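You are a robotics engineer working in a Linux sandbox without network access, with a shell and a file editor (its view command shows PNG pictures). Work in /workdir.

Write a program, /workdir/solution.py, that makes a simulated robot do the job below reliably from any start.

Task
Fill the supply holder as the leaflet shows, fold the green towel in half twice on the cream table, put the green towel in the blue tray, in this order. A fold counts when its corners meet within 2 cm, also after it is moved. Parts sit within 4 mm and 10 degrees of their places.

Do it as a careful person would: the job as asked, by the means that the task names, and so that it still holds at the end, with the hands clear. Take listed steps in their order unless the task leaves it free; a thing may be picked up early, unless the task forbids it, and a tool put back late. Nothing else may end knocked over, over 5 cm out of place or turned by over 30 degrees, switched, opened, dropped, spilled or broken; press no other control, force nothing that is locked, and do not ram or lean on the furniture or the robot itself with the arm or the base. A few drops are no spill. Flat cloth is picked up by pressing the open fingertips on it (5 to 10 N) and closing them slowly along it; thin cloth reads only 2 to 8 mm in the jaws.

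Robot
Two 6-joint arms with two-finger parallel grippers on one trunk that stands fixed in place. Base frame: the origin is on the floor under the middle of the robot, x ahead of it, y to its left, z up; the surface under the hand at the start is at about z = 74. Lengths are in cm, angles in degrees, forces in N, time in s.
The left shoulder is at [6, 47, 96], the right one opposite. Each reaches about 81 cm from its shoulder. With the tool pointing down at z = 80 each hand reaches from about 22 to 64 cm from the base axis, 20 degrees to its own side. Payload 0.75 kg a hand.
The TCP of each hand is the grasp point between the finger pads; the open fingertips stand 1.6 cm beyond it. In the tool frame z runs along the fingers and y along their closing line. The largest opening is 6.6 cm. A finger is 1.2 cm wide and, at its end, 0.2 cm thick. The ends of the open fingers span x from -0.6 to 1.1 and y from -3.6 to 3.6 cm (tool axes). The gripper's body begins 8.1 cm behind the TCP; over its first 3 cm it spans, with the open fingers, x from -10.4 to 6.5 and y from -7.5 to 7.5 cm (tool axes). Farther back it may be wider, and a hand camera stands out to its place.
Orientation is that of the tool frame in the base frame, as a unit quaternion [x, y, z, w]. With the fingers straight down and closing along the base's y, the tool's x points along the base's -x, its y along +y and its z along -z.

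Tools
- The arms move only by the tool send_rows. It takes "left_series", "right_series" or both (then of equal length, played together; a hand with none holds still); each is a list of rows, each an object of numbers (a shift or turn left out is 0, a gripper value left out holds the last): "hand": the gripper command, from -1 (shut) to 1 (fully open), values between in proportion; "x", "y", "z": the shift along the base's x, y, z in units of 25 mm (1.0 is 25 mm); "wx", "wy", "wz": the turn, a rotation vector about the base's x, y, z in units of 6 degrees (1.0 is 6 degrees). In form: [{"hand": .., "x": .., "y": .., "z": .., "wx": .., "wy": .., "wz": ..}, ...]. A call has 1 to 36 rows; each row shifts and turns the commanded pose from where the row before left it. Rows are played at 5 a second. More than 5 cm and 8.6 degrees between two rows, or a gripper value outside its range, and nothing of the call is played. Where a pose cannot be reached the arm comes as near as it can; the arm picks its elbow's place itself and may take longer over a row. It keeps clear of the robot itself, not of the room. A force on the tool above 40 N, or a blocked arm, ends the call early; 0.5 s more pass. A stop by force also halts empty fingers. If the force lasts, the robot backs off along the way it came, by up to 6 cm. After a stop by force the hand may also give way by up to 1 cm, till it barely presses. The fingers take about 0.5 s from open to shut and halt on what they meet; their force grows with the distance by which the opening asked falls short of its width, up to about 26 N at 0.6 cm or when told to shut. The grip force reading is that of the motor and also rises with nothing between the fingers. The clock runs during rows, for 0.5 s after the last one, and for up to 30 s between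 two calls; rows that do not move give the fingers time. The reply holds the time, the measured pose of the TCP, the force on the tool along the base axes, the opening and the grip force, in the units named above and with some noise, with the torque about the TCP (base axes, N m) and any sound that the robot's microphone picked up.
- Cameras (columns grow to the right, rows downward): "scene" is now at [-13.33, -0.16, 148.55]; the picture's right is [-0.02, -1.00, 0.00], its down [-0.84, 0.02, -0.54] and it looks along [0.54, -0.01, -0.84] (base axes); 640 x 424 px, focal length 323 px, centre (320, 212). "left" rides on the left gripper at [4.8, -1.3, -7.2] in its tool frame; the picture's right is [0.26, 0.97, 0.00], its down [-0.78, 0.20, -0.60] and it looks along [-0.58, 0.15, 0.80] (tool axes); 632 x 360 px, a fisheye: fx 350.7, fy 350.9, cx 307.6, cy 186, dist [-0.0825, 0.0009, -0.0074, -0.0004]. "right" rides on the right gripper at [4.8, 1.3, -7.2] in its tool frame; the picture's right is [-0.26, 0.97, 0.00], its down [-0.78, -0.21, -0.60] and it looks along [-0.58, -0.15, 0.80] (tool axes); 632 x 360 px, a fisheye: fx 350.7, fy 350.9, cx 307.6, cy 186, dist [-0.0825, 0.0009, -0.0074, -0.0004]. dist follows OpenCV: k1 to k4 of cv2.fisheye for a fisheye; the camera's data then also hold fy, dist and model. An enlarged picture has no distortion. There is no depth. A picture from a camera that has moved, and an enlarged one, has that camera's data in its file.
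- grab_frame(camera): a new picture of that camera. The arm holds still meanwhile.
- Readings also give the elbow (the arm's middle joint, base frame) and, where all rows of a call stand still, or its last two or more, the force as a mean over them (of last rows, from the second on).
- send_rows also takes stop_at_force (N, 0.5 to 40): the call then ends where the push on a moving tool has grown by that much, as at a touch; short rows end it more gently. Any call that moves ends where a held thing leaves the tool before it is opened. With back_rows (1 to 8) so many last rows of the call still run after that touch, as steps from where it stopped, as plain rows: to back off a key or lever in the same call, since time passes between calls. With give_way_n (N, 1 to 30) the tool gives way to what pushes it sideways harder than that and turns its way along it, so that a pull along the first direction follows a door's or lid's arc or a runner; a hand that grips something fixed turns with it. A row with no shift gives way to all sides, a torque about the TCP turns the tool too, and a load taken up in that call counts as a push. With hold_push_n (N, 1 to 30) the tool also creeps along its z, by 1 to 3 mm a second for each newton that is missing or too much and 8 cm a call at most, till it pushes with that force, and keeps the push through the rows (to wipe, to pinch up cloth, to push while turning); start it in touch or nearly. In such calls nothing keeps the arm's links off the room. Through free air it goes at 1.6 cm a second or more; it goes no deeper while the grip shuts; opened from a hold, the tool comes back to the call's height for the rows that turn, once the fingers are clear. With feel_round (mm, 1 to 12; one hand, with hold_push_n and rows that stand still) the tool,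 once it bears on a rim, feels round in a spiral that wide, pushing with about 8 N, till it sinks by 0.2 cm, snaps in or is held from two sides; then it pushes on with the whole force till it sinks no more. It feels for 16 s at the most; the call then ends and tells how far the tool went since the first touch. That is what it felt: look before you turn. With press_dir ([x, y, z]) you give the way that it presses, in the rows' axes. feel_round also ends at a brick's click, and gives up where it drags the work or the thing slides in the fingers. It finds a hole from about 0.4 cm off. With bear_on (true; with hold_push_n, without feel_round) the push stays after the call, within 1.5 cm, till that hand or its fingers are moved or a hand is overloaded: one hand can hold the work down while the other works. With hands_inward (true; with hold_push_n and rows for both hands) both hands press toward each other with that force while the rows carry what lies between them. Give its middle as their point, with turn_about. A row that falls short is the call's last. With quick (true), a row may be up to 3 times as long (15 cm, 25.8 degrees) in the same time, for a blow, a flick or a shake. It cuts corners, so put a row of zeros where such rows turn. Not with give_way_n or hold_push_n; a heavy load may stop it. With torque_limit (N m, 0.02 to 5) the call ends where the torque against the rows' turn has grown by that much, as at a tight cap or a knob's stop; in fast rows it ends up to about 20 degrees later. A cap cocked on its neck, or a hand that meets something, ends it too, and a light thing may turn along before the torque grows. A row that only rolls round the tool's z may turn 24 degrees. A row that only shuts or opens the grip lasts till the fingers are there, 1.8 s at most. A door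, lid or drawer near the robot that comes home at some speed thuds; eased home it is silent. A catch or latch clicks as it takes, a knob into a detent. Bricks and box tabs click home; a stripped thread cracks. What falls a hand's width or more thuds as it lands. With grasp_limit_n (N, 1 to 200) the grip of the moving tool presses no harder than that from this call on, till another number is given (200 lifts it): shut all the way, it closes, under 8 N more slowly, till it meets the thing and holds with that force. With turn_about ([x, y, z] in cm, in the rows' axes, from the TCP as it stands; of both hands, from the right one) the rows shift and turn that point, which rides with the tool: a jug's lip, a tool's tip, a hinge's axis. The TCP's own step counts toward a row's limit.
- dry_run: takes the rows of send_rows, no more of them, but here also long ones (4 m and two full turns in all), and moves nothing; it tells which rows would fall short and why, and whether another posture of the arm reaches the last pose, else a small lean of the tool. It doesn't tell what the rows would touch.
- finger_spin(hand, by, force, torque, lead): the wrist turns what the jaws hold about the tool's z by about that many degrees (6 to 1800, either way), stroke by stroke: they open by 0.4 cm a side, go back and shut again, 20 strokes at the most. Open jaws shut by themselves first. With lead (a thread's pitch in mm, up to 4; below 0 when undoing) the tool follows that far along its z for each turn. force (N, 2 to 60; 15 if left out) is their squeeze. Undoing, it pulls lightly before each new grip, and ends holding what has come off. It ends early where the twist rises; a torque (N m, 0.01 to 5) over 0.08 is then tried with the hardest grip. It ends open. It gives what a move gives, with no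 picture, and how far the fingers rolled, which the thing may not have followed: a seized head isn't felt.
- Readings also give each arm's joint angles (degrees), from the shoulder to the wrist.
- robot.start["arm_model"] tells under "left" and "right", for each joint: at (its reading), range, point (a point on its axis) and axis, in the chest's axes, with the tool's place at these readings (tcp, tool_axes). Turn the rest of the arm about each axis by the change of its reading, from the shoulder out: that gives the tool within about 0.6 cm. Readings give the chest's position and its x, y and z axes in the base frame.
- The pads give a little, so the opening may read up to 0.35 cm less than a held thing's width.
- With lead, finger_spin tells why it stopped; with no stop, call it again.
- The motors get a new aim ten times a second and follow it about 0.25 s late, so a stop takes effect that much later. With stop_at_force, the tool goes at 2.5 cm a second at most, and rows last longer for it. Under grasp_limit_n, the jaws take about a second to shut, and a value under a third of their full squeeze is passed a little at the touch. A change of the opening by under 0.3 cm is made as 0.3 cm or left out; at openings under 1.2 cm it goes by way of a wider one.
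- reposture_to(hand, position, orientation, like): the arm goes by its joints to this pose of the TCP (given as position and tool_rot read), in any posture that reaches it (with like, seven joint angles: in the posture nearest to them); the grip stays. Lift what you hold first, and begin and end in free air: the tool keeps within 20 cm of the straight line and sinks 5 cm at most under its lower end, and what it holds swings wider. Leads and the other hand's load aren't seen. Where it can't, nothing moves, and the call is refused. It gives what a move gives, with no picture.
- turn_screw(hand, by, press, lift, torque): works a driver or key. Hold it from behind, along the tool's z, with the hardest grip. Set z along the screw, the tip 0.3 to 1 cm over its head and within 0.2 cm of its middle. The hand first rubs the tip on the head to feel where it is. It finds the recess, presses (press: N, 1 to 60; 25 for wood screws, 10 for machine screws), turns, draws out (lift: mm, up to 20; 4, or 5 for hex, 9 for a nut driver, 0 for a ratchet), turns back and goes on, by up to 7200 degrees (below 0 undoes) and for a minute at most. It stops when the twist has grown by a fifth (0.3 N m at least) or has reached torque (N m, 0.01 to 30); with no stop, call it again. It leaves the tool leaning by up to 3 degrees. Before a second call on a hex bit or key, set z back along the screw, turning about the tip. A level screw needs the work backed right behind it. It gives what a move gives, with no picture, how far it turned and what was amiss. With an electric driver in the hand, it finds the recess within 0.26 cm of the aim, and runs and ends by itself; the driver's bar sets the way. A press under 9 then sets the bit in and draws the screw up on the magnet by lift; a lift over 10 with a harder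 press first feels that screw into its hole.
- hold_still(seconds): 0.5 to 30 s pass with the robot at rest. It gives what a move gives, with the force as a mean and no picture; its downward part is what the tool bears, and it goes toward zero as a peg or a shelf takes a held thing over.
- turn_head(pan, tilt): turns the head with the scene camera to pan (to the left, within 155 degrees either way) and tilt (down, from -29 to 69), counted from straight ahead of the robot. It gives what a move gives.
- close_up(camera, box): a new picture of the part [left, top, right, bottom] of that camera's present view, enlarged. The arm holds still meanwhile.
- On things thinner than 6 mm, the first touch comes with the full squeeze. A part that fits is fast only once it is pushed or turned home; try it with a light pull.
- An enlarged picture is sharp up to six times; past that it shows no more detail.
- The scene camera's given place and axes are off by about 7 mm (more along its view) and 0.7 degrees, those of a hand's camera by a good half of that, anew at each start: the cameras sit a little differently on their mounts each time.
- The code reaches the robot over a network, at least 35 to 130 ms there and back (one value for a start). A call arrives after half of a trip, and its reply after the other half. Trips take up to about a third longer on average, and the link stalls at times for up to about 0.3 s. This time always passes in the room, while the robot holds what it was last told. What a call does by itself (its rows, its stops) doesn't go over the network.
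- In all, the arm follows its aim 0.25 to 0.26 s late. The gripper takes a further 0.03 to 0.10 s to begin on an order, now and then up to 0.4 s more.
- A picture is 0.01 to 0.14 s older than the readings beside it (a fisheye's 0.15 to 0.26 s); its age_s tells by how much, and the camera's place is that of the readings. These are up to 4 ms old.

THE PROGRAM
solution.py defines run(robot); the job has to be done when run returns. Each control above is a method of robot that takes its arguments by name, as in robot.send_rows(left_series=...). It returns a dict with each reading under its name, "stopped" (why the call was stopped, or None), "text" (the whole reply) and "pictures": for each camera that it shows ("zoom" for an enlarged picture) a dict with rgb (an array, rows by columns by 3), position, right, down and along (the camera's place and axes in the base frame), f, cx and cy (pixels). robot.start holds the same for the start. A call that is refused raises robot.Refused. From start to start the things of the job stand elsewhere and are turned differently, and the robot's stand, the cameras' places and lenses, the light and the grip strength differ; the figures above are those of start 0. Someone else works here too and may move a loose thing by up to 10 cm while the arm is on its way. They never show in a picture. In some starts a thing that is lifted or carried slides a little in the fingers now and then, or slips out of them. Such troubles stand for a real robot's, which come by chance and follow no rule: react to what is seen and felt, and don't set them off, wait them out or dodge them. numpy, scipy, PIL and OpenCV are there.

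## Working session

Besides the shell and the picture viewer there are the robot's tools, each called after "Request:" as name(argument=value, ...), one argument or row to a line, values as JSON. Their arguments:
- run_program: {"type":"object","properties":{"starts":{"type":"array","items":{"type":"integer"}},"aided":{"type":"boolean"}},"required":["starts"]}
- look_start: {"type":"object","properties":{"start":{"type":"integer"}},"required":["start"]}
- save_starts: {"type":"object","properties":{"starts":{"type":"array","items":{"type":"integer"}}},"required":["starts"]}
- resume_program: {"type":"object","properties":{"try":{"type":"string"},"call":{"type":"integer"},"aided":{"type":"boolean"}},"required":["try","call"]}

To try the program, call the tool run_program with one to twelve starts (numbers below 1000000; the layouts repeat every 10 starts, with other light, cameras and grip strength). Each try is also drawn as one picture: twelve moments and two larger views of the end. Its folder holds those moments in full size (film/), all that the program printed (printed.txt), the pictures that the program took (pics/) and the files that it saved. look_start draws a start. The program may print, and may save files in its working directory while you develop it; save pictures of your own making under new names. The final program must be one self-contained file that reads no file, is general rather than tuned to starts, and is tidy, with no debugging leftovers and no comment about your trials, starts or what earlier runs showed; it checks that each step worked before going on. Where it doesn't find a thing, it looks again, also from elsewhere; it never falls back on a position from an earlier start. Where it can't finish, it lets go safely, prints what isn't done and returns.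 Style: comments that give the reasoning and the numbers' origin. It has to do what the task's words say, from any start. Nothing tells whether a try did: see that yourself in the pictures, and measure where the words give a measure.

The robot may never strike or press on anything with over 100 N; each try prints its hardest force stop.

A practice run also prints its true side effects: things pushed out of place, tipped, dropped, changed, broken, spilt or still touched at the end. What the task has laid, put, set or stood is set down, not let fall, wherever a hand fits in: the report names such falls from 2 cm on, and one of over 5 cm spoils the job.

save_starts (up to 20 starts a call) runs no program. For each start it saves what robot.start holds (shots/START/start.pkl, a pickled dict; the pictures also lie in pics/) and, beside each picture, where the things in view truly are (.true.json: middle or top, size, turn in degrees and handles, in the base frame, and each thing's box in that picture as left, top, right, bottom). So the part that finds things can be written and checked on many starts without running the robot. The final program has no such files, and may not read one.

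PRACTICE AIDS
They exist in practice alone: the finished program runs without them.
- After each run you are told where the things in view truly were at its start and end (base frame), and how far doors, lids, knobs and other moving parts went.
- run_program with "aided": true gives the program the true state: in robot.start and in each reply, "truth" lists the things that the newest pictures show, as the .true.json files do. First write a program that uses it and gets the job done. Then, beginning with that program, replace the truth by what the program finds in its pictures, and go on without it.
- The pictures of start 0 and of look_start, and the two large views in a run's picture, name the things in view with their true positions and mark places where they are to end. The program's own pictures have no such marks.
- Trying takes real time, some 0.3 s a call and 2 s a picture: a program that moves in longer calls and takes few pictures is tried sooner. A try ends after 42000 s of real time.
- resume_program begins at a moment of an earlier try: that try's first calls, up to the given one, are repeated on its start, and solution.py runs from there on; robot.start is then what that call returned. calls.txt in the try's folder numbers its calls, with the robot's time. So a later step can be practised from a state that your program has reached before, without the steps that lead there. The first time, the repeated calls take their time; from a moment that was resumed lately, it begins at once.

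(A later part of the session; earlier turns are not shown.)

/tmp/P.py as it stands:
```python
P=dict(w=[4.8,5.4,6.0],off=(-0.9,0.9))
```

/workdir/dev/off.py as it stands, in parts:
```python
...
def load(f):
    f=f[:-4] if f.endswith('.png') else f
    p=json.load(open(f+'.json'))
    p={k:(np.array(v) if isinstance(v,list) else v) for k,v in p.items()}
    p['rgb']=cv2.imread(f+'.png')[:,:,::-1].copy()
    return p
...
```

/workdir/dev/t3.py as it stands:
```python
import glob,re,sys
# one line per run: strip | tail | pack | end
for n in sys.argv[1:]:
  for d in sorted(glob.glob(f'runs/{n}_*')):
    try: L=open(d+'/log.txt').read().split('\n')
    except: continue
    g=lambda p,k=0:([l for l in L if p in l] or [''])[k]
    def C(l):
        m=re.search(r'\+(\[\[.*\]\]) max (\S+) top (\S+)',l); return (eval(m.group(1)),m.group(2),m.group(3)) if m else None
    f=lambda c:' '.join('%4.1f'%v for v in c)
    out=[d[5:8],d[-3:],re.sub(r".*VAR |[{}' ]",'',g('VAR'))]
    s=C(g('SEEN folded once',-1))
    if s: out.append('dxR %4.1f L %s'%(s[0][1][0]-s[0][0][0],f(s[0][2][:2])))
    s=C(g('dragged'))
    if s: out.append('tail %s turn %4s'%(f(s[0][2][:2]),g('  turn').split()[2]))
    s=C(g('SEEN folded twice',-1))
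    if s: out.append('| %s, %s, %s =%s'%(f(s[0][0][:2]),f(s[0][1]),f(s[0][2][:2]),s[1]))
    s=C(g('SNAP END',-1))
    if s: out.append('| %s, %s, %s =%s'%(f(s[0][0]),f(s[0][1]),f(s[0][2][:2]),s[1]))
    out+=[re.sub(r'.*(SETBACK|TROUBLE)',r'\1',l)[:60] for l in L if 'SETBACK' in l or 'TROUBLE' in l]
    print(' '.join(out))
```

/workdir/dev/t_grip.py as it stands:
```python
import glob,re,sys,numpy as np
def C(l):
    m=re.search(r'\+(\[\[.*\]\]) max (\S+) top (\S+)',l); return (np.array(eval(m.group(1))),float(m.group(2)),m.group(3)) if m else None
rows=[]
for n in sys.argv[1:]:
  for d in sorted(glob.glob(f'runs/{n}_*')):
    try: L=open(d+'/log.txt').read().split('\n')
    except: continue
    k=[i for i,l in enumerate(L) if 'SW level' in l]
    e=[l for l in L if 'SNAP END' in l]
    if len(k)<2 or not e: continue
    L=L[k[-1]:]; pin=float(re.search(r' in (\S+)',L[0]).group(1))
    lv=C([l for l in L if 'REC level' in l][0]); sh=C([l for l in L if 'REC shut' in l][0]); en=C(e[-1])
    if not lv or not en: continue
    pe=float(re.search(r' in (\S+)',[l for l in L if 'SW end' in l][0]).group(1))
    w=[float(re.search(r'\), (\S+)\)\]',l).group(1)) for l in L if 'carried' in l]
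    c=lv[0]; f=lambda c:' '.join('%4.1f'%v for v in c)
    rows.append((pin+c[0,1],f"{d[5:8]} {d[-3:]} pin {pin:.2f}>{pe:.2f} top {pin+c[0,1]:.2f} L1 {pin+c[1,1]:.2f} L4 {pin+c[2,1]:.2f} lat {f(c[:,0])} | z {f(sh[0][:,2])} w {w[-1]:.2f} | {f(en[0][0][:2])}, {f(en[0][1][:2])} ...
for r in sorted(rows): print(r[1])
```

```bash
cd /workdir; python3 dev/t_grip.py 075 076 077 078 079 080 | cut -c1-170
```

```text
078 305 pin 5.56>5.59 top 3.36 L1 5.56 L4 3.26 lat  6.9  1.1 -0.7 | z -1.2  1.7 -1.7 w 0.93 | -2.9 -7.9,  0.2 -1.2, -2.4  0.4 =8.4 BAD
079 322 pin 6.01>6.22 top 3.81 L1 4.71 L4 3.41 lat -0.6  0.2 -1.2 | z  1.8  1.9 -0.3 w 0.81 |  8.2 -12.0, -1.2 -22.6,  0.3 -3.2 =22.6 BAD
076 314 pin 5.85>6.05 top 3.95 L1 3.95 L4 3.75 lat -0.4  1.1 -0.1 | z  2.2  3.8 -0.1 w 0.40 |  1.4 -1.0,  0.5  0.5, 14.8 -0.9 =14.8 BAD
079 308 pin 5.86>6.21 top 4.26 L1 3.76 L4 4.36 lat -0.8 -0.7  1.7 | z  3.4  3.6 -0.2 w 0.38 | -2.1 -0.1, -1.9  0.2, 15.0 -1.2 =17.1 BAD
080 337 pin 5.28>5.43 top 4.28 L1 3.88 L4 3.48 lat  0.1  0.2  0.0 | z  3.0  3.2  0.2 w 0.33 |  0.6 -0.1,  0.8  0.5, 14.5 -1.0 =14.6 BAD
080 340 pin 5.72>6.10 top 4.52 L1 4.12 L4 4.22 lat  0.0  0.1  0.3 | z  3.2  3.2 -0.2 w 0.35 |  0.8 -0.4,  1.0 -0.6, 17.6 -3.8 =18.0 BAD
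079 327 pin 5.63>5.79 top 4.53 L1 4.13 L4 4.23 lat -0.3 -0.4  0.2 | z  3.1  3.1 -0.2 w 0.38 |  0.4  0.5,  0.5 -0.1,  3.8  2.9 =4.8 BAD
077 314 pin 5.86>6.20 top 4.56 L1 4.46 L4 4.26 lat  0.1  0.3  0.2 | z  3.9  4.6 -0.5 w 0.49 |  0.1  0.5,  0.0  1.1,  2.1  0.4 =2.7 BAD
075 315 pin 5.78>5.98 top 4.58 L1 4.38 L4 4.38 lat -0.2  0.4  0.4 | z  3.7  4.0 -0.7 w 0.52 |  0.2 -0.2,  0.0  0.5,  1.5  0.7 =1.7 
079 314 pin 5.78>5.93 top 4.58 L1 3.98 L4 4.18 lat -0.5 -0.5 -0.3 | z  2.4  2.9  0.2 w 0.36 |  1.2 -0.7,  1.1 -0.6,  3.4 -0.4 =3.4 BAD
080 331 pin 5.72>5.57 top 4.62 L1 4.12 L4 3.92 lat -0.2 -0.3  0.1 | z  3.0  3.2  0.6 w 0.40 |  0.3 -0.5,  0.5 -0.9,  3.3 -2.3 =4.0 BAD
080 334 pin 5.64>5.86 top 4.64 L1 4.34 L4 4.34 lat  0.0 -0.1  0.2 | z  2.8  2.9  0.0 w 0.37 |  0.3 -0.2,  0.2 -0.3,  1.8 -0.9 =2.0 BAD
080 339 pin 5.54>5.80 top 4.64 L1 4.34 L4 4.34 lat -0.1 -0.3  0.2 | z  2.4  3.4  0.1 w 0.38 |  0.7  1.0,  1.3 -0.1,  2.4 -2.7 =4.1 BAD
076 319 pin 5.78>5.91 top 4.68 L1 4.38 L4 4.68 lat -0.8 -0.6  0.8 | z  3.4  3.4 -0.6 w 0.52 |  0.4 -0.8,  0.2 -0.5,  2.9  3.0 =4.5 BAD
077 307 pin 5.49>5.80 top 4.69 L1 4.29 L4 4.09 lat  0.4  0.6  0.1 | z  0.4  4.0 -0.8 w 0.48 |  0.2  0.5,  0.2  1.0,  1.6  0.2 =1.8 
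079 328 pin 5.78>5.94 top 4.78 L1 4.38 L4 4.48 lat -0.2 -0.2  0.6 | z  3.9  4.1 -0.4 w 0.46 |  0.4 -0.1,  0.4  0.1,  1.5  0.7 =1.7 
079 329 pin 5.73>6.10 top 4.83 L1 4.33 L4 4.23 lat  0.4  0.5  0.4 | z  4.0  3.0  0.7 w 0.45 |  0.7  0.1,  2.4 -0.8,  2.4 -0.8 =2.7 BAD
079 324 pin 5.74>6.21 top 4.84 L1 4.24 L4 4.24 lat -0.2  0.2  0.4 | z  3.5  3.8  0.2 w 0.41 | -0.7  0.8, -0.6  1.3,  1.9  0.9 =2.7 BAD
080 332 pin 5.65>5.89 top 4.85 L1 4.45 L4 4.15 lat  0.0  0.1  0.3 | z  4.2  4.4  1.2 w 0.47 |  0.8 -0.5,  0.9 -0.3,  1.5  0.1 =1.5 
080 341 pin 5.78>6.15 top 4.88 L1 4.48 L4 4.28 lat -0.2 -0.1  0.4 | z  4.0  4.2 -0.1 w 0.46 |  0.8 -0.2,  1.1 -0.2,  1.4 -0.1 =1.4 
076 235 pin 5.92>6.24 top 4.92 L1 4.42 L4 4.92 lat -0.2 -0.1  0.5 | z  3.5  3.6 -0.8 w 0.46 |  0.1  0.0,  0.1  0.2,  1.5  0.6 =1.6 
077 311 pin 5.92>6.21 top 4.92 L1 4.52 L4 4.52 lat  0.7  1.1  0.1 | z  3.6  3.6 -0.8 w 0.44 |  0.1  0.6,  0.2  1.1,  1.9 -0.4 =2.9 BAD
080 335 pin 5.77>6.04 top 4.97 L1 4.67 L4 4.47 lat -0.1 -0.2  0.1 | z  0.6  4.5 -0.6 w 0.47 |  0.8 -0.1,  0.9  0.1,  1.4 -0.3 =1.4 
077 313 pin 5.84>6.00 top 5.04 L1 4.64 L4 4.54 lat  0.8  0.9  0.3 | z  0.2  4.5 -0.4 w 0.52 |  0.3  0.7,  0.2  1.4,  1.6  0.8 =1.8 
076 307 pin 5.99>6.34 top 5.09 L1 4.59 L4 4.89 lat  0.1  0.0  0.3 | z  3.5  3.3 -1.0 w 0.45 |  0.3 -0.1,  0.2  0.1,  1.5  0.6 =1.6 
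078 303 pin 5.99>6.61 top 5.09 L1 4.49 L4 4.39 lat  2.3 -0.6  0.5 | z  0.1  1.6  0.8 w 0.54 |  0.4  2.4,  0.5 -1.4,  1.4  0.3 =3.8 BAD
079 326 pin 5.80>5.93 top 5.10 L1 4.60 L4 4.40 lat  0.3  0.5  0.3 | z  0.4  4.0 -0.7 w 0.53 |  0.3  0.3,  0.6  0.9,  1.6  0.5 =1.7 
077 319 pin 5.91>6.27 top 5.11 L1 4.81 L4 4.51 lat  0.2  0.6  0.3 | z  0.5  4.5 -0.6 w 0.47 |  0.2  0.5,  0.2  1.2,  1.6  0.4 =1.8 
076 310 pin 5.92>6.17 top 5.12 L1 4.82 L4 5.32 lat -0.1  0.1  1.2 | z  0.2  4.5 -0.6 w 0.51 |  0.2 -0.2,  0.1  0.2,  1.6  1.4 =2.2 BAD
080 338 pin 5.75>5.99 top 5.15 L1 4.85 L4 4.45 lat  0.1  0.1  0.2 | z  0.3  0.5 -0.8 w 0.66 |  0.8  0.3,  1.1  0.2,  1.7 -0.3 =1.7 
077 310 pin 5.87>6.48 top 5.17 L1 4.77 L4 4.27 lat  0.6  1.1  0.1 | z  0.2  4.9 -0.1 w 0.61 |  0.2  0.7, -0.1  1.9,  1.7  0.8 =2.2 BAD
076 313 pin 5.88>6.06 top 5.18 L1 4.98 L4 4.88 lat -0.1  0.0  0.8 | z  0.4  1.7 -0.8 w 0.52 |  0.5 -0.5,  0.8 -0.3,  1.3  0.2 =1.3 
075 317 pin 5.90>5.88 top 5.20 L1 4.80 L4 5.00 lat  0.4  0.4  0.1 | z  0.3  4.4 -0.4 w 0.52 |  0.2  0.5,  0.1  1.0,  1.5  0.6 =1.6 
079 320 pin 5.91>6.29 top 5.21 L1 4.81 L4 4.31 lat  0.1  0.3  0.3 | z  0.6  4.7 -0.5 w 0.50 |  0.0  0.4, -0.2  1.0,  1.5  0.6 =1.9 
079 325 pin 5.85>5.99 top 5.25 L1 4.75 L4 4.55 lat -0.1  0.0  0.3 | z  0.1  4.5 -0.6 w 0.53 |  0.2  0.0,  0.0  0.7,  1.6  0.8 =1.8 
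080 330 pin 5.88>6.09 top 5.28 L1 4.68 L4 4.48 lat  0.0 -0.4  0.0 | z  0.3  4.5 -0.1 w 0.50 |  0.7  0.4,  1.2  0.1,  1.7  0.0 =1.7 
078 301 pin 5.90>6.15 top 5.30 L1 4.80 L4 4.50 lat -0.2 -0.1  0.4 | z  0.5  4.7 -0.2 w 0.47 | -13.4 -4.3, -10.6 -4.4,  3.3 -6.1 =32.0 BAD
075 314 pin 5.91>6.44 top 5.31 L1 5.21 L4 4.71 lat -0.1  0.9  0.3 | z  0.4  5.0  0.0 w 0.52 |  0.2  0.2, -0.1  1.6,  1.7  0.9 =2.1 BAD
077 235 pin 5.74>5.87 top 5.34 L1 4.84 L4 4.44 lat  0.3  0.3  0.3 | z  0.2  4.5 -0.4 w 0.56 |  0.0  0.3, -0.1  1.1,  1.1  0.8 =1.4 
080 336 pin 5.85>6.32 top 5.35 L1 4.85 L4 4.55 lat  0.2  0.0  0.3 | z  0.2  2.5 -0.5 w 0.54 | -1.1  0.2, -1.5  0.3,  0.1  1.3 =1.9 
076 303 pin 5.96>6.37 top 5.36 L1 4.76 L4 4.56 lat -0.2  0.0  0.3 | z  0.2  4.5 -0.7 w 0.51 |  0.3 -0.3,  0.1  0.4,  1.6  0.4 =1.8 
075 313 pin 5.79>6.08 top 5.39 L1 4.59 L4 5.09 lat  0.0  1.5  1.5 | z  0.4  4.4 -0.2 w 0.52 |  0.0  0.2,  0.3  1.5,  1.8  2.3 =2.9 BAD
078 306 pin 5.59>5.70 top 5.39 L1 4.99 L4 4.19 lat  0.9  1.4  0.5 | z  1.0  2.4 -0.8 w 0.51 | -0.8  1.0, -0.6  1.1, -8.7 -6.3 =11.1 BAD
080 333 pin 5.89>6.33 top 5.59 L1 5.19 L4 4.59 lat  0.2  0.0  0.2 | z  0.2  4.2 -0.5 w 0.48 |  0.7  0.3,  0.9  0.8,  1.6 -1.1 =2.2 BAD
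079 321 pin 5.81>5.91 top 5.61 L1 5.11 L4 4.31 lat  0.3  0.5 -0.1 | z  0.2  5.1 -0.1 w 0.46 | -2.1  1.5, -2.6  2.3,  0.8  1.2 =3.6 BAD
075 310 pin 5.77>5.90 top 5.67 L1 5.27 L4 4.47 lat  0.5  0.9  0.3 | z  0.2  5.0  0.7 w 0.42 | -1.2  0.5, -1.5  1.3,  1.6  0.6 =3.3 BAD
075 311 pin 5.77>6.03 top 5.67 L1 4.97 L4 5.47 lat -0.1  0.0  1.2 | z  0.3  5.0  0.0 w 0.53 | -1.3 -0.4, -1.3 -0.4, -0.4  1.9 =2.5 BAD
078 307 pin 5.60>5.53 top 5.70 L1 5.40 L4 4.10 lat  0.1 -0.2  0.1 | z  0.1  0.3 -0.3 w 0.50 |  0.7  0.9,  1.0  0.7, -6.1 -1.6 =7.5 BAD
077 302 pin 5.93>5.96 top 5.73 L1 5.23 L4 4.23 lat  0.2  0.1 -0.8 | z  0.2  1.4 -0.5 w 0.43 | -2.9  0.3, -3.0  0.9,  1.5  1.9 =4.7 BAD
075 318 pin 5.96>6.35 top 5.76 L1 5.56 L4 4.86 lat  0.2  0.6  0.5 | z  0.4  2.0 -1.0 w 0.70 |  0.3  0.0,  0.3  0.7,  1.6  0.5 =1.7 
078 300 pin 6.11>6.33 top 5.81 L1 5.21 L4 4.51 lat  0.1  0.0  0.4 | z -0.1  4.5  0.7 w 0.53 |  0.2  0.4,  0.1  0.5,  1.5  0.9 =1.8 
076 311 pin 5.89>6.01 top 5.89 L1 5.49 L4 4.49 lat  0.3  0.8  0.3 | z  0.6  2.3 -0.4 w 0.37 | -1.2  0.0, -1.0  0.8, 15.4 -2.5 =17.1 BAD
078 314 pin 6.10>6.63 top 5.90 L1 6.40 L4 4.00 lat  0.2  1.4  0.2 | z  0.5  5.1  0.0 w 0.50 | -3.5  0.8, -5.4  2.2, 10.0 -1.5 =15.8 BAD
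078 311 pin 6.03>6.28 top 5.93 L1 5.43 L4 4.53 lat  0.8  1.2  0.4 | z  0.8  4.8 -0.3 w 0.44 | -1.1  0.2, -1.2  0.4, 13.7 -1.0 =15.0 BAD
078 309 pin 6.04>6.43 top 6.04 L1 4.74 L4 4.64 lat -0.1  0.4  0.6 | z  0.1  3.1 -0.3 w 0.45 | -1.1  0.5, -1.1  0.5,  1.5  1.6 =3.7 BAD
078 304 pin 6.16>6.73 top 6.06 L1 5.56 L4 4.86 lat  0.1  0.3  0.4 | z  0.5  1.7 -0.6 w 0.55 |  0.3  0.1,  0.4  0.5,  1.7  0.6 =1.8 
078 302 pin 6.26>6.37 top 6.26 L1 5.96 L4 4.96 lat  0.1  0.2  0.2 | z  0.0  2.2 -0.4 w 0.43 | -2.9  0.3, -2.3 -0.2, 13.8 -0.4 =16.7 BAD
075 319 pin 6.02>6.40 top 6.32 L1 4.12 L4 5.22 lat  0.7  2.1  1.1 | z  1.1  3.2  0.7 w 0.44 |  0.4  1.1,  2.7  1.2,  1.2  0.5 =3.1 BAD
079 323 pin 5.88>6.30 top 6.38 L1 5.58 L4 4.48 lat  1.3  0.5  0.4 | z  0.6  3.1 -0.2 w 0.43 | -1.4  1.7, -0.6  0.3,  1.5  0.3 =3.2 BAD
```

```bash
cd /workdir; cat dev/exp26.py; ls runs | grep -E '^(038|039|04[0-2])'; for d in runs/04[01]_*; do echo $d; tail -1 $d/solution.py | cut -c1-100; grep -h "^P=" $d/solution.py; cat $d/log.txt | cut -c1-220; done; cat dev/mk.sh; grep -n "class Tray" -A22 src/15_things.py
```

```text
def run(robot):
    rig,c=loadcal(robot); F=Folder(rig,c['edge']); tray=Tray(*c['tray']); arm=rig.right
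    pack=F.look((F.near-6,-26),(F.near+20,6)); log('FOLD2',cs(rig))
    ahead,left=pack.axes.T[:2]; way=tray.axes[:,0]; side=tray.axes[:,1]
    def pose(xy,z,yaw,lean=0,base=0):
        return F.reachable(arm,xy,z,rot([0,-lean,0])@tool(yaw+base))
    def leave():
        tcp,axes=arm.pose()
        arm.go((tcp-4*axes[:,2]+3*UP,axes),(tcp-6*axes[:,2]+12*UP,axes),speed=15)
        arm.go(([25,-50,105],tool(P.get('yaw',90))),speed=17); snap(rig,'END',tray.pos)
    if P['v'] in 'AB':
        fl=180*(P['v']=='B'); d=P['d']
        end=pack.edge(pack.corners[0]+d*AHEAD,LEFT); start=end-5.8*LEFT
        if fl: arm.go(([36,-22,95],tool(90)),pose(end-4*LEFT,12,180),speed=17)
        F.sweep(end,-LEFT,pose(end,0,fl)[1],6.5,P.get('layers',5),P.get('shove',0)); snap(rig,'swept',start)
        sg=-1 if fl else 1
        lay=[(12,22,15),(11.5,17,20),(7,11.5,30),(2.5,7,35),(-2.3,P.get('z',3.5),P.get('lean',40))]
        lay=[pose(tray.pos+(x+P.get('dx',0))*way-sg*(6.8-d)*side,z,90,l) for x,z,l in lay]
        F.carry({arm:[pose(start,7,fl),pose(start-5*LEFT,22,fl)]}); snap(rig,'hang',tipof(arm)-10*UP)
        F.carry({arm:[pose((start+lay[0][0])/2,24,45+fl/2,10)]+lay[:2]}); F.carry({arm:lay[2:]}); snap(rig,'laid',tray.pos)
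        arm.grip(6.0,rows=3); leave()
        if P.get('pat'):
            c0=np.array(truth(rig,'green towel')['own_corners'][0])
            for dx,dy in ((3.8,2.5),(3.8,7)):
                p=c0+dx*way+sg*dy*side
                arm.go(pose(p,8,90),pose(p,3,90),speed=17,opening=0.5); arm.go(pose(p,0.9,90),speed=5); log(tipof(arm),arm.reading('force'))
                arm.go(pose(p,6,90),speed=12); snap(rig,'pat',tray.pos)
            leave()
        return
    end=pack.edge(pack.corners[1]+6.7*ahead,-left); start=end+5.3*left
    F.sweep(end,left,pose(start,0,heading(ahead))[1],6.0,5); log('swept',cs(rig))
    if P['v']=='C':
        lay=[(-22,22,0),(-21,18.5,0),(-12,15,0),(-4,10,-5),(2,6,-10),(6.5,3.5,-12)]
        lay=[pose(tray.pos+x*way,z,-90,l) for x,z,l in lay]
        F.carry({arm:[pose(start,7,0),pose(start,23,0),pose((start+lay[0][0])/2,23,-45)]+lay[:2]}); snap(rig,'hang',tipof(arm)-10*UP)
        F.carry({arm:lay[2:4]}); snap(rig,'wipe',tipof(arm)-8*UP-5*AHEAD)
        F.carry({arm:lay[4:]}); snap(rig,'laid',tray.pos)
        arm.grip(3.0,rows=3); arm.go(pose(tray.pos+8*way,4.5,-90,-10),speed=8); P['yaw']=-90; leave()
    if P['v']=='D':
        def lp(xy,z,l): return F.reachable(arm,xy,z,rot([l,0,0])@DOWN)
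        x=(start[0]+tray.pos[0])/2
        F.carry({arm:[lp(start-2*LEFT,7,5),lp((x,-24),9,20),lp((x,tray.pos[1]-2),7,30)]}); snap(rig,'over',tipof(arm)+6*LEFT)
        F.carry({arm:[lp((x,tray.pos[1]-7),4.5,30)]}); snap(rig,'laid',tray.pos)
        arm.grip(3.0,rows=3); P['yaw']=0; leave()
038_start100
038_start101
038_start102
038_start107
039_start101
040_start101
041_start101
042_start101
runs/040_start101
CAL='gASVghYAAAAAAAB9lCiMBGVkZ2WUjBZudW1weS5fY29yZS5tdWx0aWFycmF5lIwGc2NhbGFylJOUjAVudW1weZSMBWR0eXB
P=dict(v='B',d=3)
[1] FOLD2 [31.3, 0.6, 74.2]+[[0.0, -0.8, 0.3], [0.4, -0.9, 0.6], [0.3, -1.4, -0.1]] max 1.4 top 76.5
[36]   level [(array([0.07, 0.08, 0.54]), array([ 0.48, -0.39,  0.07]), [-0.8, -2.8, 16.2], [0.28, 0.11, 0.1])]
[55]   shut [(array([35.01, -2.92, 74.58]), 0.84, array([   2.89,   -8.43, -178.96]))]
[56] SNAP swept 1 [32.0, -2.2, 75.3]+[[0.4, 0.1, 1.4], [0.1, -0.2, 2.1], [0.6, 0.2, -1.1]] max 3.3 top 77.9 0.84 [35.01 -2.92 74.58]
[73]   carried [(array([ 0.15, -0.95, -1.75]), 0.47)] None
[74] SNAP hang 2 [32.1, -10.2, 95.1]+[[0.4, 0.3, 1.1], [0.2, -0.1, 1.8], [0.4, 0.3, -1.1]] max 2.9 top 97.5 0.47 [ 35.09 -10.62  94.25]
[101]   carried [(array([-0.09, -0.02, -0.12]), 0.46)] None
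[118]   carried [(array([0.  , 0.02, 0.84]), 0.44)] None
[120] SNAP laid 3 [43.0, -27.0, 79.4]+[[-0.2, -0.2, 0.9], [-1.2, 0.0, 1.1], [1.2, -0.3, -0.7]] max 3.0 top 80.5 0.44 [ 43.88 -28.69  78.35]
[139] SNAP END 4 [37.2, -27.1, 75.7]+[[-0.7, 1.4, -0.1], [-1.0, 1.0, -0.5], [2.6, 0.7, 0.6]] max 3.8 top 76.7 6.02 [ 25.26 -49.57 103.95]
runs/041_start101
CAL='gASVghYAAAAAAAB9lCiMBGVkZ2WUjBZudW1weS5fY29yZS5tdWx0aWFycmF5lIwGc2NhbGFylJOUjAVudW1weZSMBWR0eXB
P=dict(v='C')
[1] FOLD2 [31.3, 0.6, 74.2]+[[0.0, -0.8, 0.3], [0.4, -0.9, 0.6], [0.3, -1.4, -0.1]] max 1.4 top 76.5
[25]   level [(array([ 0.11, -0.03,  0.53]), array([-0.83, -0.59, -0.09]), [-8.9, -6.7, 20.2], [-0.58, 0.18, -0.18])]
[48]   shut [(array([ 39.67, -14.28,  74.56]), 0.87, array([ 7.49, -1.61, -0.17]))]
[48] swept [32.6, 1.0, 74.2]+[[0.0, -0.8, 0.3], [0.3, -1.1, 0.5], [0.2, -1.5, -0.1]] max 1.5 top 77.8
[101]   carried [(array([-0.59,  0.52, -0.24]), 0.32)] None
[103] SNAP hang 1 [23.6, -25.8, 74.1]+[[1.2, -1.2, 0.6], [1.9, -0.4, 2.7], [-0.3, -0.8, 0.4]] max 3.3 top 94.7 0.32 [ 24.56 -32.03  92.26]
[121]   carried [(array([-0.18,  0.14, -0.29]), 0.32)] None
[123] SNAP wipe 2 [28.0, -25.5, 74.1]+[[1.2, -2.0, 0.0], [2.3, -0.6, 1.8], [0.0, -1.2, 0.2]] max 3.0 top 86.0 0.32 [ 41.98 -32.36  83.71]
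[145]   carried [(array([-0.01,  0.06, -0.14]), 0.32)] None
[147] SNAP laid 3 [35.7, -25.1, 74.5]+[[0.8, -2.0, 0.0], [3.1, -0.6, 0.0], [0.0, -1.4, 0.3]] max 3.2 top 79.6 0.32 [ 52.65 -32.43  77.36]
[177] SNAP END 4 [35.7, -25.1, 74.5]+[[0.7, -2.0, 0.0], [3.1, -0.6, 0.0], [0.2, -1.3, 0.3]] max 3.2 top 77.7 3.02 [ 25.28 -50.22 104.37]
#!/bin/bash
# mk.sh cal exp 'python overriding P'
cd /workdir; echo "$3" > /tmp/P.py; CAL=$1 ./build.sh $2 /tmp/P.py
144:class Tray(Solid):
145-    """The blue tray, its origin in the middle of its foot and x along its length."""
146-
147-    HALF, HEIGHT, WALL, FLOOR = np.array([13.0, 10.0]), 3.5, 0.3, 0.4
148-
149-    def gap(self, points):
150-        hollow = box_gap(points, at(self.WALL - self.HALF, self.FLOOR), at(self.HALF - self.WALL, 99))
151-        return np.maximum(box_gap(points, at(-self.HALF, 0), at(self.HALF, self.HEIGHT)), -hollow)
152-
153-    def edges(self, eye):
154-        corners = self.HALF * [[1, 1], [1, -1], [-1, -1], [-1, 1], [1, 1]]
155-        return np.vstack([line(at(a, z), at(b, z), 0.5) for a, b in zip(corners, corners[1:]) for z in (0, self.HEIGHT)])
156-
157-
158-# ---------------------------------------------------------------- seeing
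159-
160-# Hue (degrees), saturation and brightness (table = 1) of each colour, once the picture is balanced on the table.
161-COLOURS = {"red": ((-25, 10), (0.42, 2), (0.2, 9)), "orange": ((15, 34), (0.6, 2), (0.3, 9)),
162-           "yellow": ((38, 58), (0.56, 2), (0.4, 9)), "green": ((100, 170), (0.3, 2), (0.12, 9)),
163-           "blue": ((198, 238), (0.33, 2), (0.15, 9)), "wood": ((17, 38), (0.4, 0.7), (0.25, 1.0)),
164-           "black": ((-99, 999), (-1, 0.5), (-1, 0.42)), "white": ((-99, 999), (-1, 0.19), (0.6, 9)),
165-           "cream": ((28, 62), (0.15, 0.37), (0.55, 1.5))}
166-CREAM, PAPER = np.array([1.0, 0.93, 0.75]), np.array([1.1, 1.05, 0.96])   # table and leaflet in the same light
```

```bash
cd /workdir; for d in runs/038_*; do echo $d; grep -E "SNAP|SEEN|shut" $d/log.txt | cut -c1-200; done; ls runs/080_start330 runs/080_start330/film; tail -40 runs/080_start330/calls.txt | cut -c1-150
```

```text
runs/038_start100
[267]   shut [(array([40.08, 18.73, 74.41]), 0.27, array([ -0.5 ,  -1.46, -84.57])), (array([ 42.92, -13.99,  74.46]), 0.27, array([ 0.12, -1.87, 94.8 ]))]
[405]   shut [(array([ 40.71, -16.23,  74.93]), 0.3, array([  7.48, -31.23,  -2.1 ]))]
[567]   shut [(array([ 37.64, -14.61,  74.55]), 0.43, array([ 7.25, -0.24,  1.9 ]))]
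[570] SNAP swept 4 [33.0, 0.3, 74.1]+[[-3.5, -1.6, 0.1], [-3.3, -0.8, 0.2], [-3.3, -2.8, 0.0]] max 4.3 top 77.3 0.43 [ 37.64 -14.61  74.55]
[599] SNAP hanging 5 [31.2, -14.4, 78.8]+[[-1.6, -1.1, 1.8], [-2.5, 3.8, 1.6], [1.8, -2.0, 0.5]] max 7.3 top 97.2 0.41 [ 36.71 -13.24  94.45]
[644] SNAP touch 6 [59.9, -39.6, 76.8]+[[-5.0, -1.9, 0.4], [-5.4, -2.3, 0.2], [-1.2, -2.4, 0.9]] max 5.9 top 94.2 0.38 [ 55.72 -33.23  91.36]
[676] SNAP laid 7 [52.8, -40.7, 74.5]+[[-1.5, 0.2, 0.0], [-4.8, 0.1, 0.0], [-1.1, -1.1, 0.0]] max 4.8 top 81.0 0.38 [ 38.73 -33.21  78.26]
[700] SNAP END 8 [53.0, -40.8, 74.5]+[[-1.5, 0.2, 0.0], [-4.9, 0.2, 0.0], [-1.0, -1.0, 0.0]] max 4.9 top 77.1 4.0 [ 25.14 -49.39 103.93]
runs/038_start101
[247]   shut [(array([50.16, 18.03, 74.16]), 0.42, array([  0.12,  -1.24, -85.92])), (array([ 52.47, -14.48,  74.47]), 0.3, array([ 0.69, -1.57, 93.91]))]
[382]   shut [(array([ 40.83, -16.17,  74.74]), 0.61, array([  7.1 , -20.51,  -2.4 ]))]
[529]   shut [(array([ 39.64, -14.33,  74.58]), 0.91, array([ 7.24, -1.27,  0.27]))]
[531] SNAP swept 4 [32.3, 0.6, 74.2]+[[-0.1, -0.8, 0.3], [0.2, -1.0, 0.4], [0.1, -1.4, -0.1]] max 1.4 top 77.5 0.91 [ 39.64 -14.33  74.58]
[555] SNAP hanging 5 [34.4, -15.6, 76.2]+[[-2.1, 1.6, 2.0], [-3.5, 1.6, 3.6], [-0.7, -1.2, -0.1]] max 5.4 top 97.3 0.51 [ 38.46 -13.45  94.54]
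[602] SNAP touch 6 [59.1, -38.1, 77.6]+[[-1.7, -0.3, -2.6], [-1.8, -0.7, -1.7], [4.1, 2.2, -3.5]] max 6.8 top 93.6 0.32 [ 56.88 -32.41  91.33]
[633] SNAP laid 7 [55.3, -39.9, 74.5]+[[-1.4, 1.1, 0.1], [-2.9, 1.1, 0.0], [0.7, 1.0, 0.1]] max 3.6 top 80.8 0.32 [ 40.23 -32.56  78.06]
[660] SNAP END 8 [55.4, -40.0, 74.5]+[[-1.5, 1.2, 0.0], [-2.9, 1.2, 0.0], [0.5, 1.0, 0.2]] max 3.4 top 76.9 4.03 [ 25.17 -49.49 103.79]
runs/038_start102
[240]   shut [(array([48.52, 17.49, 74.05]), 0.21, array([ -0.32,  -1.31, -80.35])), (array([ 54.5, -15.1,  74.2]), 0.7, array([-0.25, -0.9 , 99.31]))]
[383]   shut [(array([ 41.2 , -15.19,  74.64]), 0.3, array([  7.34, -25.86,  -2.71]))]
[523]   shut [(array([ 40.52, -15.08,  74.37]), 0.86, array([ 7.18, -0.32,  1.49]))]
[524] SNAP swept 4 [33.8, 0.2, 74.2]+[[-0.3, -1.3, 0.3], [0.4, -1.1, 0.6], [0.4, -1.4, -0.1]] max 1.5 top 77.2 0.86 [ 40.52 -15.08  74.37]
[553] SNAP hanging 5 [34.2, -13.6, 77.0]+[[0.6, 0.0, 2.1], [0.5, 0.2, 2.5], [1.3, -1.4, 0.0]] max 3.1 top 97.5 0.38 [ 40.17 -13.83  94.6 ]
[596] SNAP touch 6 [64.3, -38.1, 74.1]+[[-2.9, -0.4, 2.9], [-6.1, 2.2, 2.0], [0.6, 1.2, 0.2]] max 7.0 top 94.2 0.35 [ 60.73 -32.58  91.32]
[624] SNAP laid 7 [60.0, -38.8, 75.5]+[[-3.4, -0.5, 1.0], [-4.1, 0.7, -1.0], [0.2, 1.9, -0.2]] max 4.5 top 81.2 0.35 [ 43.86 -32.97  78.34]
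[655] SNAP END 8 [60.1, -38.8, 75.5]+[[-3.4, -0.4, 1.0], [-4.0, 0.5, -1.0], [-0.3, 1.8, 0.1]] max 4.2 top 76.8 3.97 [ 25.31 -49.58 104.02]
runs/038_start107
[232]   shut [(array([52.22, 14.44, 74.67]), 0.53, array([ -0.35,  -1.03, -85.84])), (array([ 55.45, -18.25,  74.4 ]), 0.46, array([ 0.89, -1.09, 93.83]))]
[370]   shut [(array([ 46.84, -16.83,  74.83]), 0.62, array([  6.78, -31.33,  -3.66]))]
[518]   shut [(array([ 45.56, -14.44,  74.51]), 0.37, array([ 7.14, -0.81,  4.19]))]
[520] SNAP swept 4 [38.2, 0.9, 74.1]+[[-3.2, -2.2, 0.2], [-2.7, -2.7, 0.3], [-2.9, -2.7, 0.0]] max 4.0 top 77.6 0.37 [ 45.56 -14.44  74.51]
[552] SNAP hanging 5 [36.0, -13.2, 79.3]+[[-1.4, -0.5, 1.8], [-1.7, 4.5, 1.6], [0.6, -0.4, 0.0]] max 5.6 top 97.5 0.36 [ 43.38 -13.15  94.36]
[601] SNAP touch 6 [70.1, -39.2, 75.7]+[[-1.2, -1.5, 1.4], [-6.1, -0.5, 0.5], [0.4, 1.1, 0.1]] max 6.7 top 93.3 0.35 [ 66.87 -34.47  90.65]
[642] SNAP laid 7 [63.0, -40.2, 74.5]+[[-1.8, -0.9, 0.0], [-3.4, -2.3, 0.0], [0.2, 1.1, 0.1]] max 5.0 top 81.1 0.35 [ 49.84 -34.34  78.63]
[669] SNAP END 8 [63.1, -40.1, 74.5]+[[-1.7, -1.0, 0.0], [-3.3, -2.5, 0.0], [0.2, 1.0, 0.0]] max 4.9 top 76.8 4.06 [ 25.34 -49.73 104.24]
runs/080_start330:
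cal.pkl
calls.txt
film
film.png
k001.jpg
k002.jpg
k003.jpg
k004.jpg
k005.jpg
k006.jpg
k007.jpg
k008.jpg
k009.jpg
k010.jpg
k011.jpg
log.txt
pics
printed.txt
rec.pkl
scn.pkl
solution.py

runs/080_start330/film:
00_0s.png
01_11s.png
02_27s.png
03_48s.png
04_74s.png
05_91s.png
06_105s.png
07_124s.png
08_148s.png
09_179s.png
10_200s.png
11_233s.png
149 190.5 s send_rows
150 190.6 s close_up
151 190.7 s grab_frame
152 192.7 s send_rows
153 197.1 s send_rows
154 199.7 s send_rows
155 200.9 s send_rows
156 201.0 s grab_frame
157 202.6 s send_rows
158 203.9 s send_rows
159 204.0 s grab_frame
160 204.1 s close_up
161 205.9 s send_rows
162 206.8 s send_rows
163 208.6 s send_rows
164 208.7 s grab_frame
165 212.3 s send_rows
166 212.3 s grab_frame
167 213.5 s send_rows
168 213.6 s close_up
169 215.4 s send_rows
170 217.0 s send_rows
171 218.8 s send_rows
172 218.9 s grab_frame
173 219.9 s send_rows
174 220.9 s send_rows
175 222.2 s send_rows
176 224.0 s send_rows
177 224.1 s grab_frame
178 225.1 s send_rows
179 226.5 s send_rows
180 226.6 s grab_frame
181 227.8 s send_rows
182 231.6 s send_rows
183 231.7 s close_up
184 231.7 s close_up
185 231.8 s close_up
186 232.0 s close_up
187 232.3 s close_up
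188 232.5 s close_up
```

```bash
cd /workdir; python3 dev/t3.py 080 | cut -c1-200; for s in 330 331 332 333 334 335 336 337 338 339; do python3 - <<EOF
import json,glob
f=sorted(glob.glob('shots/$((s-330))/pics/*scene*.true.json')+glob.glob('shots/$((s-230))/pics/*scene*.true.json'))
if f:
    d=json.load(open(f[0])); d=d if isinstance(d,list) else d.get('things',d)
    print($s,[(t['name'],t.get('centre'),t.get('turn',t.get('yaw'))) for t in d if 'tray' in t['name']])
EOF
done; sed -n 112,146p runs/080_start330/calls.txt | tr '\n' ';'; grep -n "SEEN\|REC\|SW" runs/080_start330/log.txt | cut -c1-200
```

```text
080 330 out:15.5,inset:2.4,w:4.5 dxR  0.2 L  0.0 -1.5 tail  0.0 -1.3 turn -8.3 |  0.1 -0.5, -0.4 -1.2  0.4,  0.0 -1.4 =1.4 |  0.7  0.4  0.2,  1.2  0.1  0.5,  1.7  0.0 =1.7
080 331 out:14.3,inset:3.0,w:4.8 dxR  0.3 L  0.4 -1.6 tail  0.4 -1.7 turn -4.1 | -0.2 -1.0, -0.4 -1.5  1.0,  0.1 -1.8 =1.8 |  0.3 -0.5  0.2,  0.5 -0.9  0.3,  3.3 -2.3 =4.0
080 332 out:15.5,inset:2.4,w:4.5 dxR  0.4 L  0.2 -1.6 tail  0.3 -1.4 turn -6.2 | -0.1 -0.9,  0.0 -1.2  1.1,  0.2 -1.5 =1.6 |  0.8 -0.5  0.5,  0.9 -0.3  0.6,  1.5  0.1 =1.5
080 333 out:14.3,inset:2.4,w:4.8 dxR  0.2 L  0.1 -1.5 tail  0.2 -1.3 turn -5.2 |  0.2 -0.3,  0.1 -0.7  1.1,  0.3 -1.3 =1.4 |  0.7  0.3  0.3,  0.9  0.8  0.9,  1.6 -1.1 =2.2
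080 334 out:15.5,inset:2.4,w:4.8 dxR  0.2 L  0.2 -1.4 tail  0.2 -1.3 turn -5.2 | -0.1 -0.9, -0.2 -1.3  1.1,  0.1 -1.3 =1.7 |  0.3 -0.2  0.1,  0.2 -0.3  0.3,  1.8 -0.9 =2.0
080 335 out:14.3,inset:3.0,w:4.5 dxR  0.2 L  0.1 -1.4 tail  0.2 -1.3 turn -7.2 | -0.1 -0.8, -0.2 -1.1  0.8,  0.1 -1.4 =1.4 |  0.8 -0.1  0.3,  0.9  0.1  0.6,  1.4 -0.3 =1.4
080 336 out:14.3,inset:3.0,w:4.5 dxR  0.2 L  0.2 -1.4 tail  0.3 -1.3 turn -4.1 |  0.1 -0.5, -0.1 -1.0  0.9,  0.3 -1.4 =1.4 | -1.1  0.2  0.1, -1.5  0.3 -0.1,  0.1  1.3 =1.9 TROUBLE the towel does not l
080 337 out:14.3,inset:2.4,w:4.8 dxR  0.3 L  0.2 -1.6 tail  0.2 -1.5 turn -7.2 |  0.2 -0.9,  0.2 -1.3  1.2,  0.0 -1.8 =1.8 |  0.6 -0.1  0.3,  0.8  0.5  0.5, 14.5 -1.0 =14.6
080 338 out:15.5,inset:3.0,w:4.5 dxR  0.2 L  0.3 -1.5 tail  0.3 -1.3 turn -8.3 |  0.1 -0.6,  0.1 -0.9  0.9,  0.2 -1.3 =1.3 |  0.8  0.3  0.3,  1.1  0.2  0.5,  1.7 -0.3 =1.7
080 339 out:15.5,inset:2.4,w:4.5 dxR  0.2 L  0.1 -1.5 tail  0.2 -1.2 turn -8.3 | -0.2 -0.8, -0.5 -1.2  0.8,  0.1 -1.3 =1.5 |  0.7  1.0  0.8,  1.3 -0.1  0.7,  2.4 -2.7 =4.1
080 340 out:14.3,inset:3.0,w:4.5 dxR  0.2 L  0.2 -1.4 tail  0.3 -1.4 turn -5.2 | -0.1 -1.2,  0.0 -1.6  1.2,  0.2 -1.5 =2.0 |  0.8 -0.4  0.2,  1.0 -0.6  0.3, 17.6 -3.8 =18.0
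080 341 out:14.3,inset:3.0,w:4.8 dxR  0.2 L  0.4 -1.3 tail  0.5 -1.4 turn -4.1 | -0.2 -0.8, -0.1 -1.2  1.2,  0.3 -1.5 =1.7 |  0.8 -0.2  0.4,  1.1 -0.2  0.8,  1.4 -0.1 =1.4
330 [('towel tray', None, -90.0), ('blue tray', [45.0, -33.0, 75.7], -90.0)]
331 [('towel tray', None, -90.0), ('blue tray', [45.0, -33.0, 75.7], -90.0)]
332 [('towel tray', None, -90.0), ('blue tray', [50.0, -33.0, 75.7], -90.0)]
333 [('towel tray', None, -90.0), ('blue tray', [45.0, -33.0, 75.7], -90.0)]
334 [('towel tray', None, -90.0), ('blue tray', [45.0, -33.0, 75.7], -90.0)]
335 [('towel tray', None, -90.0), ('blue tray', [45.0, -33.0, 75.7], -90.0)]
336 [('towel tray', None, -90.0), ('blue tray', [40.0, -33.0, 75.7], -90.0)]
337 [('towel tray', None, -90.0), ('blue tray', [55.0, -33.0, 75.7], -90.0)]
338 [('towel tray', None, -90.0), ('blue tray', [45.0, -33.0, 75.7], -90.0)]
339 [('towel tray', None, -90.0), ('blue tray', [45.0, -33.0, 75.7], -90.0)]
112 146.5 s send_rows;113 148.4 s send_rows;114 148.5 s close_up;115 151.1 s send_rows;116 152.1 s send_rows;117 153.7 s send_rows;118 155.5 s send_rows;119 155.8 s grab_frame;120 156.8 s send_rows;121 157.8 s send_rows;122 161.8 s send_rows;123 161.9 s close_up;124 162.1 s close_up;125 162.4 s close_up;126 162.6 s close_up;127 166.6 s send_rows;128 167.7 s hold_still;129 167.8 s grab_frame;130 167.9 s close_up;131 169.2 s send_rows;132 170.3 s hold_still;133 170.4 s grab_frame;134 170.5 s close_up;135 175.1 s send_rows;136 175.1 s close_up;137 175.3 s close_up;138 178.6 s send_rows;139 178.7 s close_up;140 179.8 s send_rows;141 180.8 s send_rows;142 182.5 s send_rows;143 184.3 s send_rows;144 184.4 s grab_frame;145 187.4 s send_rows;146 188.2 s send_rows;6:[84] SEEN flat [28.85 40.37] [ 27.1  21.9  30.8 -18.1  58.6 -16.5  54.5  23.5] [26.1, 21.8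, 74.1]+[[3.4, -40.0, 0.0], [31.1, -38.7, 0.0], [27.7, 1.3, 0.0]] max 49.6 top 74.2
26:[594] SEEN folded once [15.57 39.91] [ 33.6  22.9  33.  -18.4  47.2 -18.4  47.5  21.1] [32.5, 22.6, 74.1]+[[-1.1, -40.0, 0.1], [-0.8, -41.3, 0.0], [-0.1, -1.3, 0.0]] max 41.3 top 75.7
27:[825] SEEN folded once [14.85 39.84] [ 33.6  22.9  33.7 -18.5  47.6 -17.9  47.   21.2] [32.6, 22.7, 74.1]+[[-0.5, -40.1, 0.1], [-0.3, -41.4, 0.0], [0.0, -1.5, 0.0]] max 41.4 top 75.5
30:[895]   SW level w 6.05 tilt 1.3 in 5.24 out -0.8 F 2.7 15.8 T 0.22
31:[899] REC level 0 6.05 [32.6, 22.7, 74.1]+[[-0.5, -40.1, 0.1], [-0.2, -41.3, 0.0], [0.0, -1.5, 0.0]] max 41.3 top 75.5
33:[957]   SW end w 0.25 tilt 9.7 in 5.46 out 5.21 F 2.0 15.8 T -0.02
34:[960] REC shut 1 0.25 [32.3, 21.8, 74.1]+[[2.8, -38.4, 1.9], [3.8, -39.5, 0.0], [0.0, -1.3, 0.0]] max 39.7 top 77.3
46:[1265] REC pinned 2 0.25 [33.2, 0.5, 74.1]+[[0.1, -2.6, 3.6], [0.4, -7.7, 0.7], [0.0, -1.4, 0.0]] max 7.7 top 77.7
48:[1293] REC opened 3 6.47 [33.6, -0.4, 74.1]+[[0.3, -0.5, 0.3], [-0.1, -1.1, 1.2], [0.0, -1.4, 0.0]] max 1.6 top 76.6
52:[1354] REC pat 4 0.0 [33.8, -0.1, 74.1]+[[0.1, -0.6, 0.1], [-0.3, -1.2, 0.2], [-0.1, -1.4, -0.1]] max 1.4 top 76.6
53:[1384] SEEN folded twice [14.96 20.44] [ 34.9  -0.1  32.1 -20.9  46.7 -21.6  49.   -2.2] [33.6, -0.3, 74.2]+[[0.1, -0.5, 0.3], [-0.4, -1.2, 0.4], [0.0, -1.4, -0.1]] max 1.4 top 76.6
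58:[1428] SEEN folded twice [14.99 20.46] [ 34.9  -0.1  32.2 -21.   46.7 -21.6  49.   -2.2] [33.6, -0.3, 74.2]+[[0.1, -0.5, 0.3], [-0.4, -1.2, 0.4], [0.0, -1.4, -0.1]] max 1.4 top 76.6
61:[1498]   SW level w 6.5 tilt 3.7 in 5.88 out -0.6 F -4.4 16.1 T 0.23
62:[1500] REC level 5 6.5 [33.7, -0.2, 74.1]+[[0.0, -0.6, 0.3], [-0.4, -1.2, 0.7], [0.0, -1.4, 0.0]] max 1.4 top 76.6
64:[1571]   SW end w 0.76 tilt 8.0 in 6.09 out 5.34 F 9.0 16.9 T -0.04
65:[1574] REC shut 6 0.76 [33.2, -5.7, 74.2]+[[0.2, 0.1, 0.3], [-0.5, 0.4, 4.5], [0.1, -0.1, -0.1]] max 4.7 top 79.1
68:[1612] REC raised 7 0.59 [33.3, -6.2, 80.8]+[[0.2, 0.1, 0.2], [-0.4, -0.4, 4.5], [0.3, 0.0, -0.4]] max 5.0 top 85.3
73:[1777] REC over 8 0.5 [29.4, -39.8, 79.1]+[[-0.1, 0.1, 0.1], [-0.2, 0.2, 4.3], [0.0, 0.5, -0.6]] max 4.9 top 83.4
75:[1813] REC let go 9 3.0 [26.8, -39.5, 74.1]+[[-0.1, 0.4, 0.7], [-0.5, 0.1, 1.5], [2.8, 0.6, 0.0]] max 3.7 top 79.8
76:[1840] REC pinned 10 0.0 [26.8, -39.5, 74.1]+[[-0.1, 0.5, 0.8], [-0.3, 0.2, 1.4], [2.8, 0.6, 0.1]] max 3.4 top 79.8
78:[1889] REC drawn 11 0.0 [34.0, -38.8, 74.5]+[[0.7, 0.4, 0.2], [1.2, 0.0, 0.5], [1.7, 0.0, 0.0]] max 1.7 top 76.8
83:[1928] REC pat 12 0.0 [33.9, -38.8, 74.5]+[[0.7, 0.4, 0.3], [1.3, 0.0, 0.4], [1.7, 0.0, 0.0]] max 1.7 top 76.8
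86:[1974] REC pat 13 0.0 [33.6, -38.8, 74.5]+[[0.8, 0.4, 0.2], [1.3, 0.0, 0.3], [1.7, -0.1, 0.0]] max 1.7 top 76.8
87:[1993] REC patted 14 0.0 [33.4, -38.9, 74.5]+[[0.7, 0.4, 0.2], [1.2, 0.1, 0.5], [1.7, 0.0, 0.0]] max 1.7 top 76.8
```

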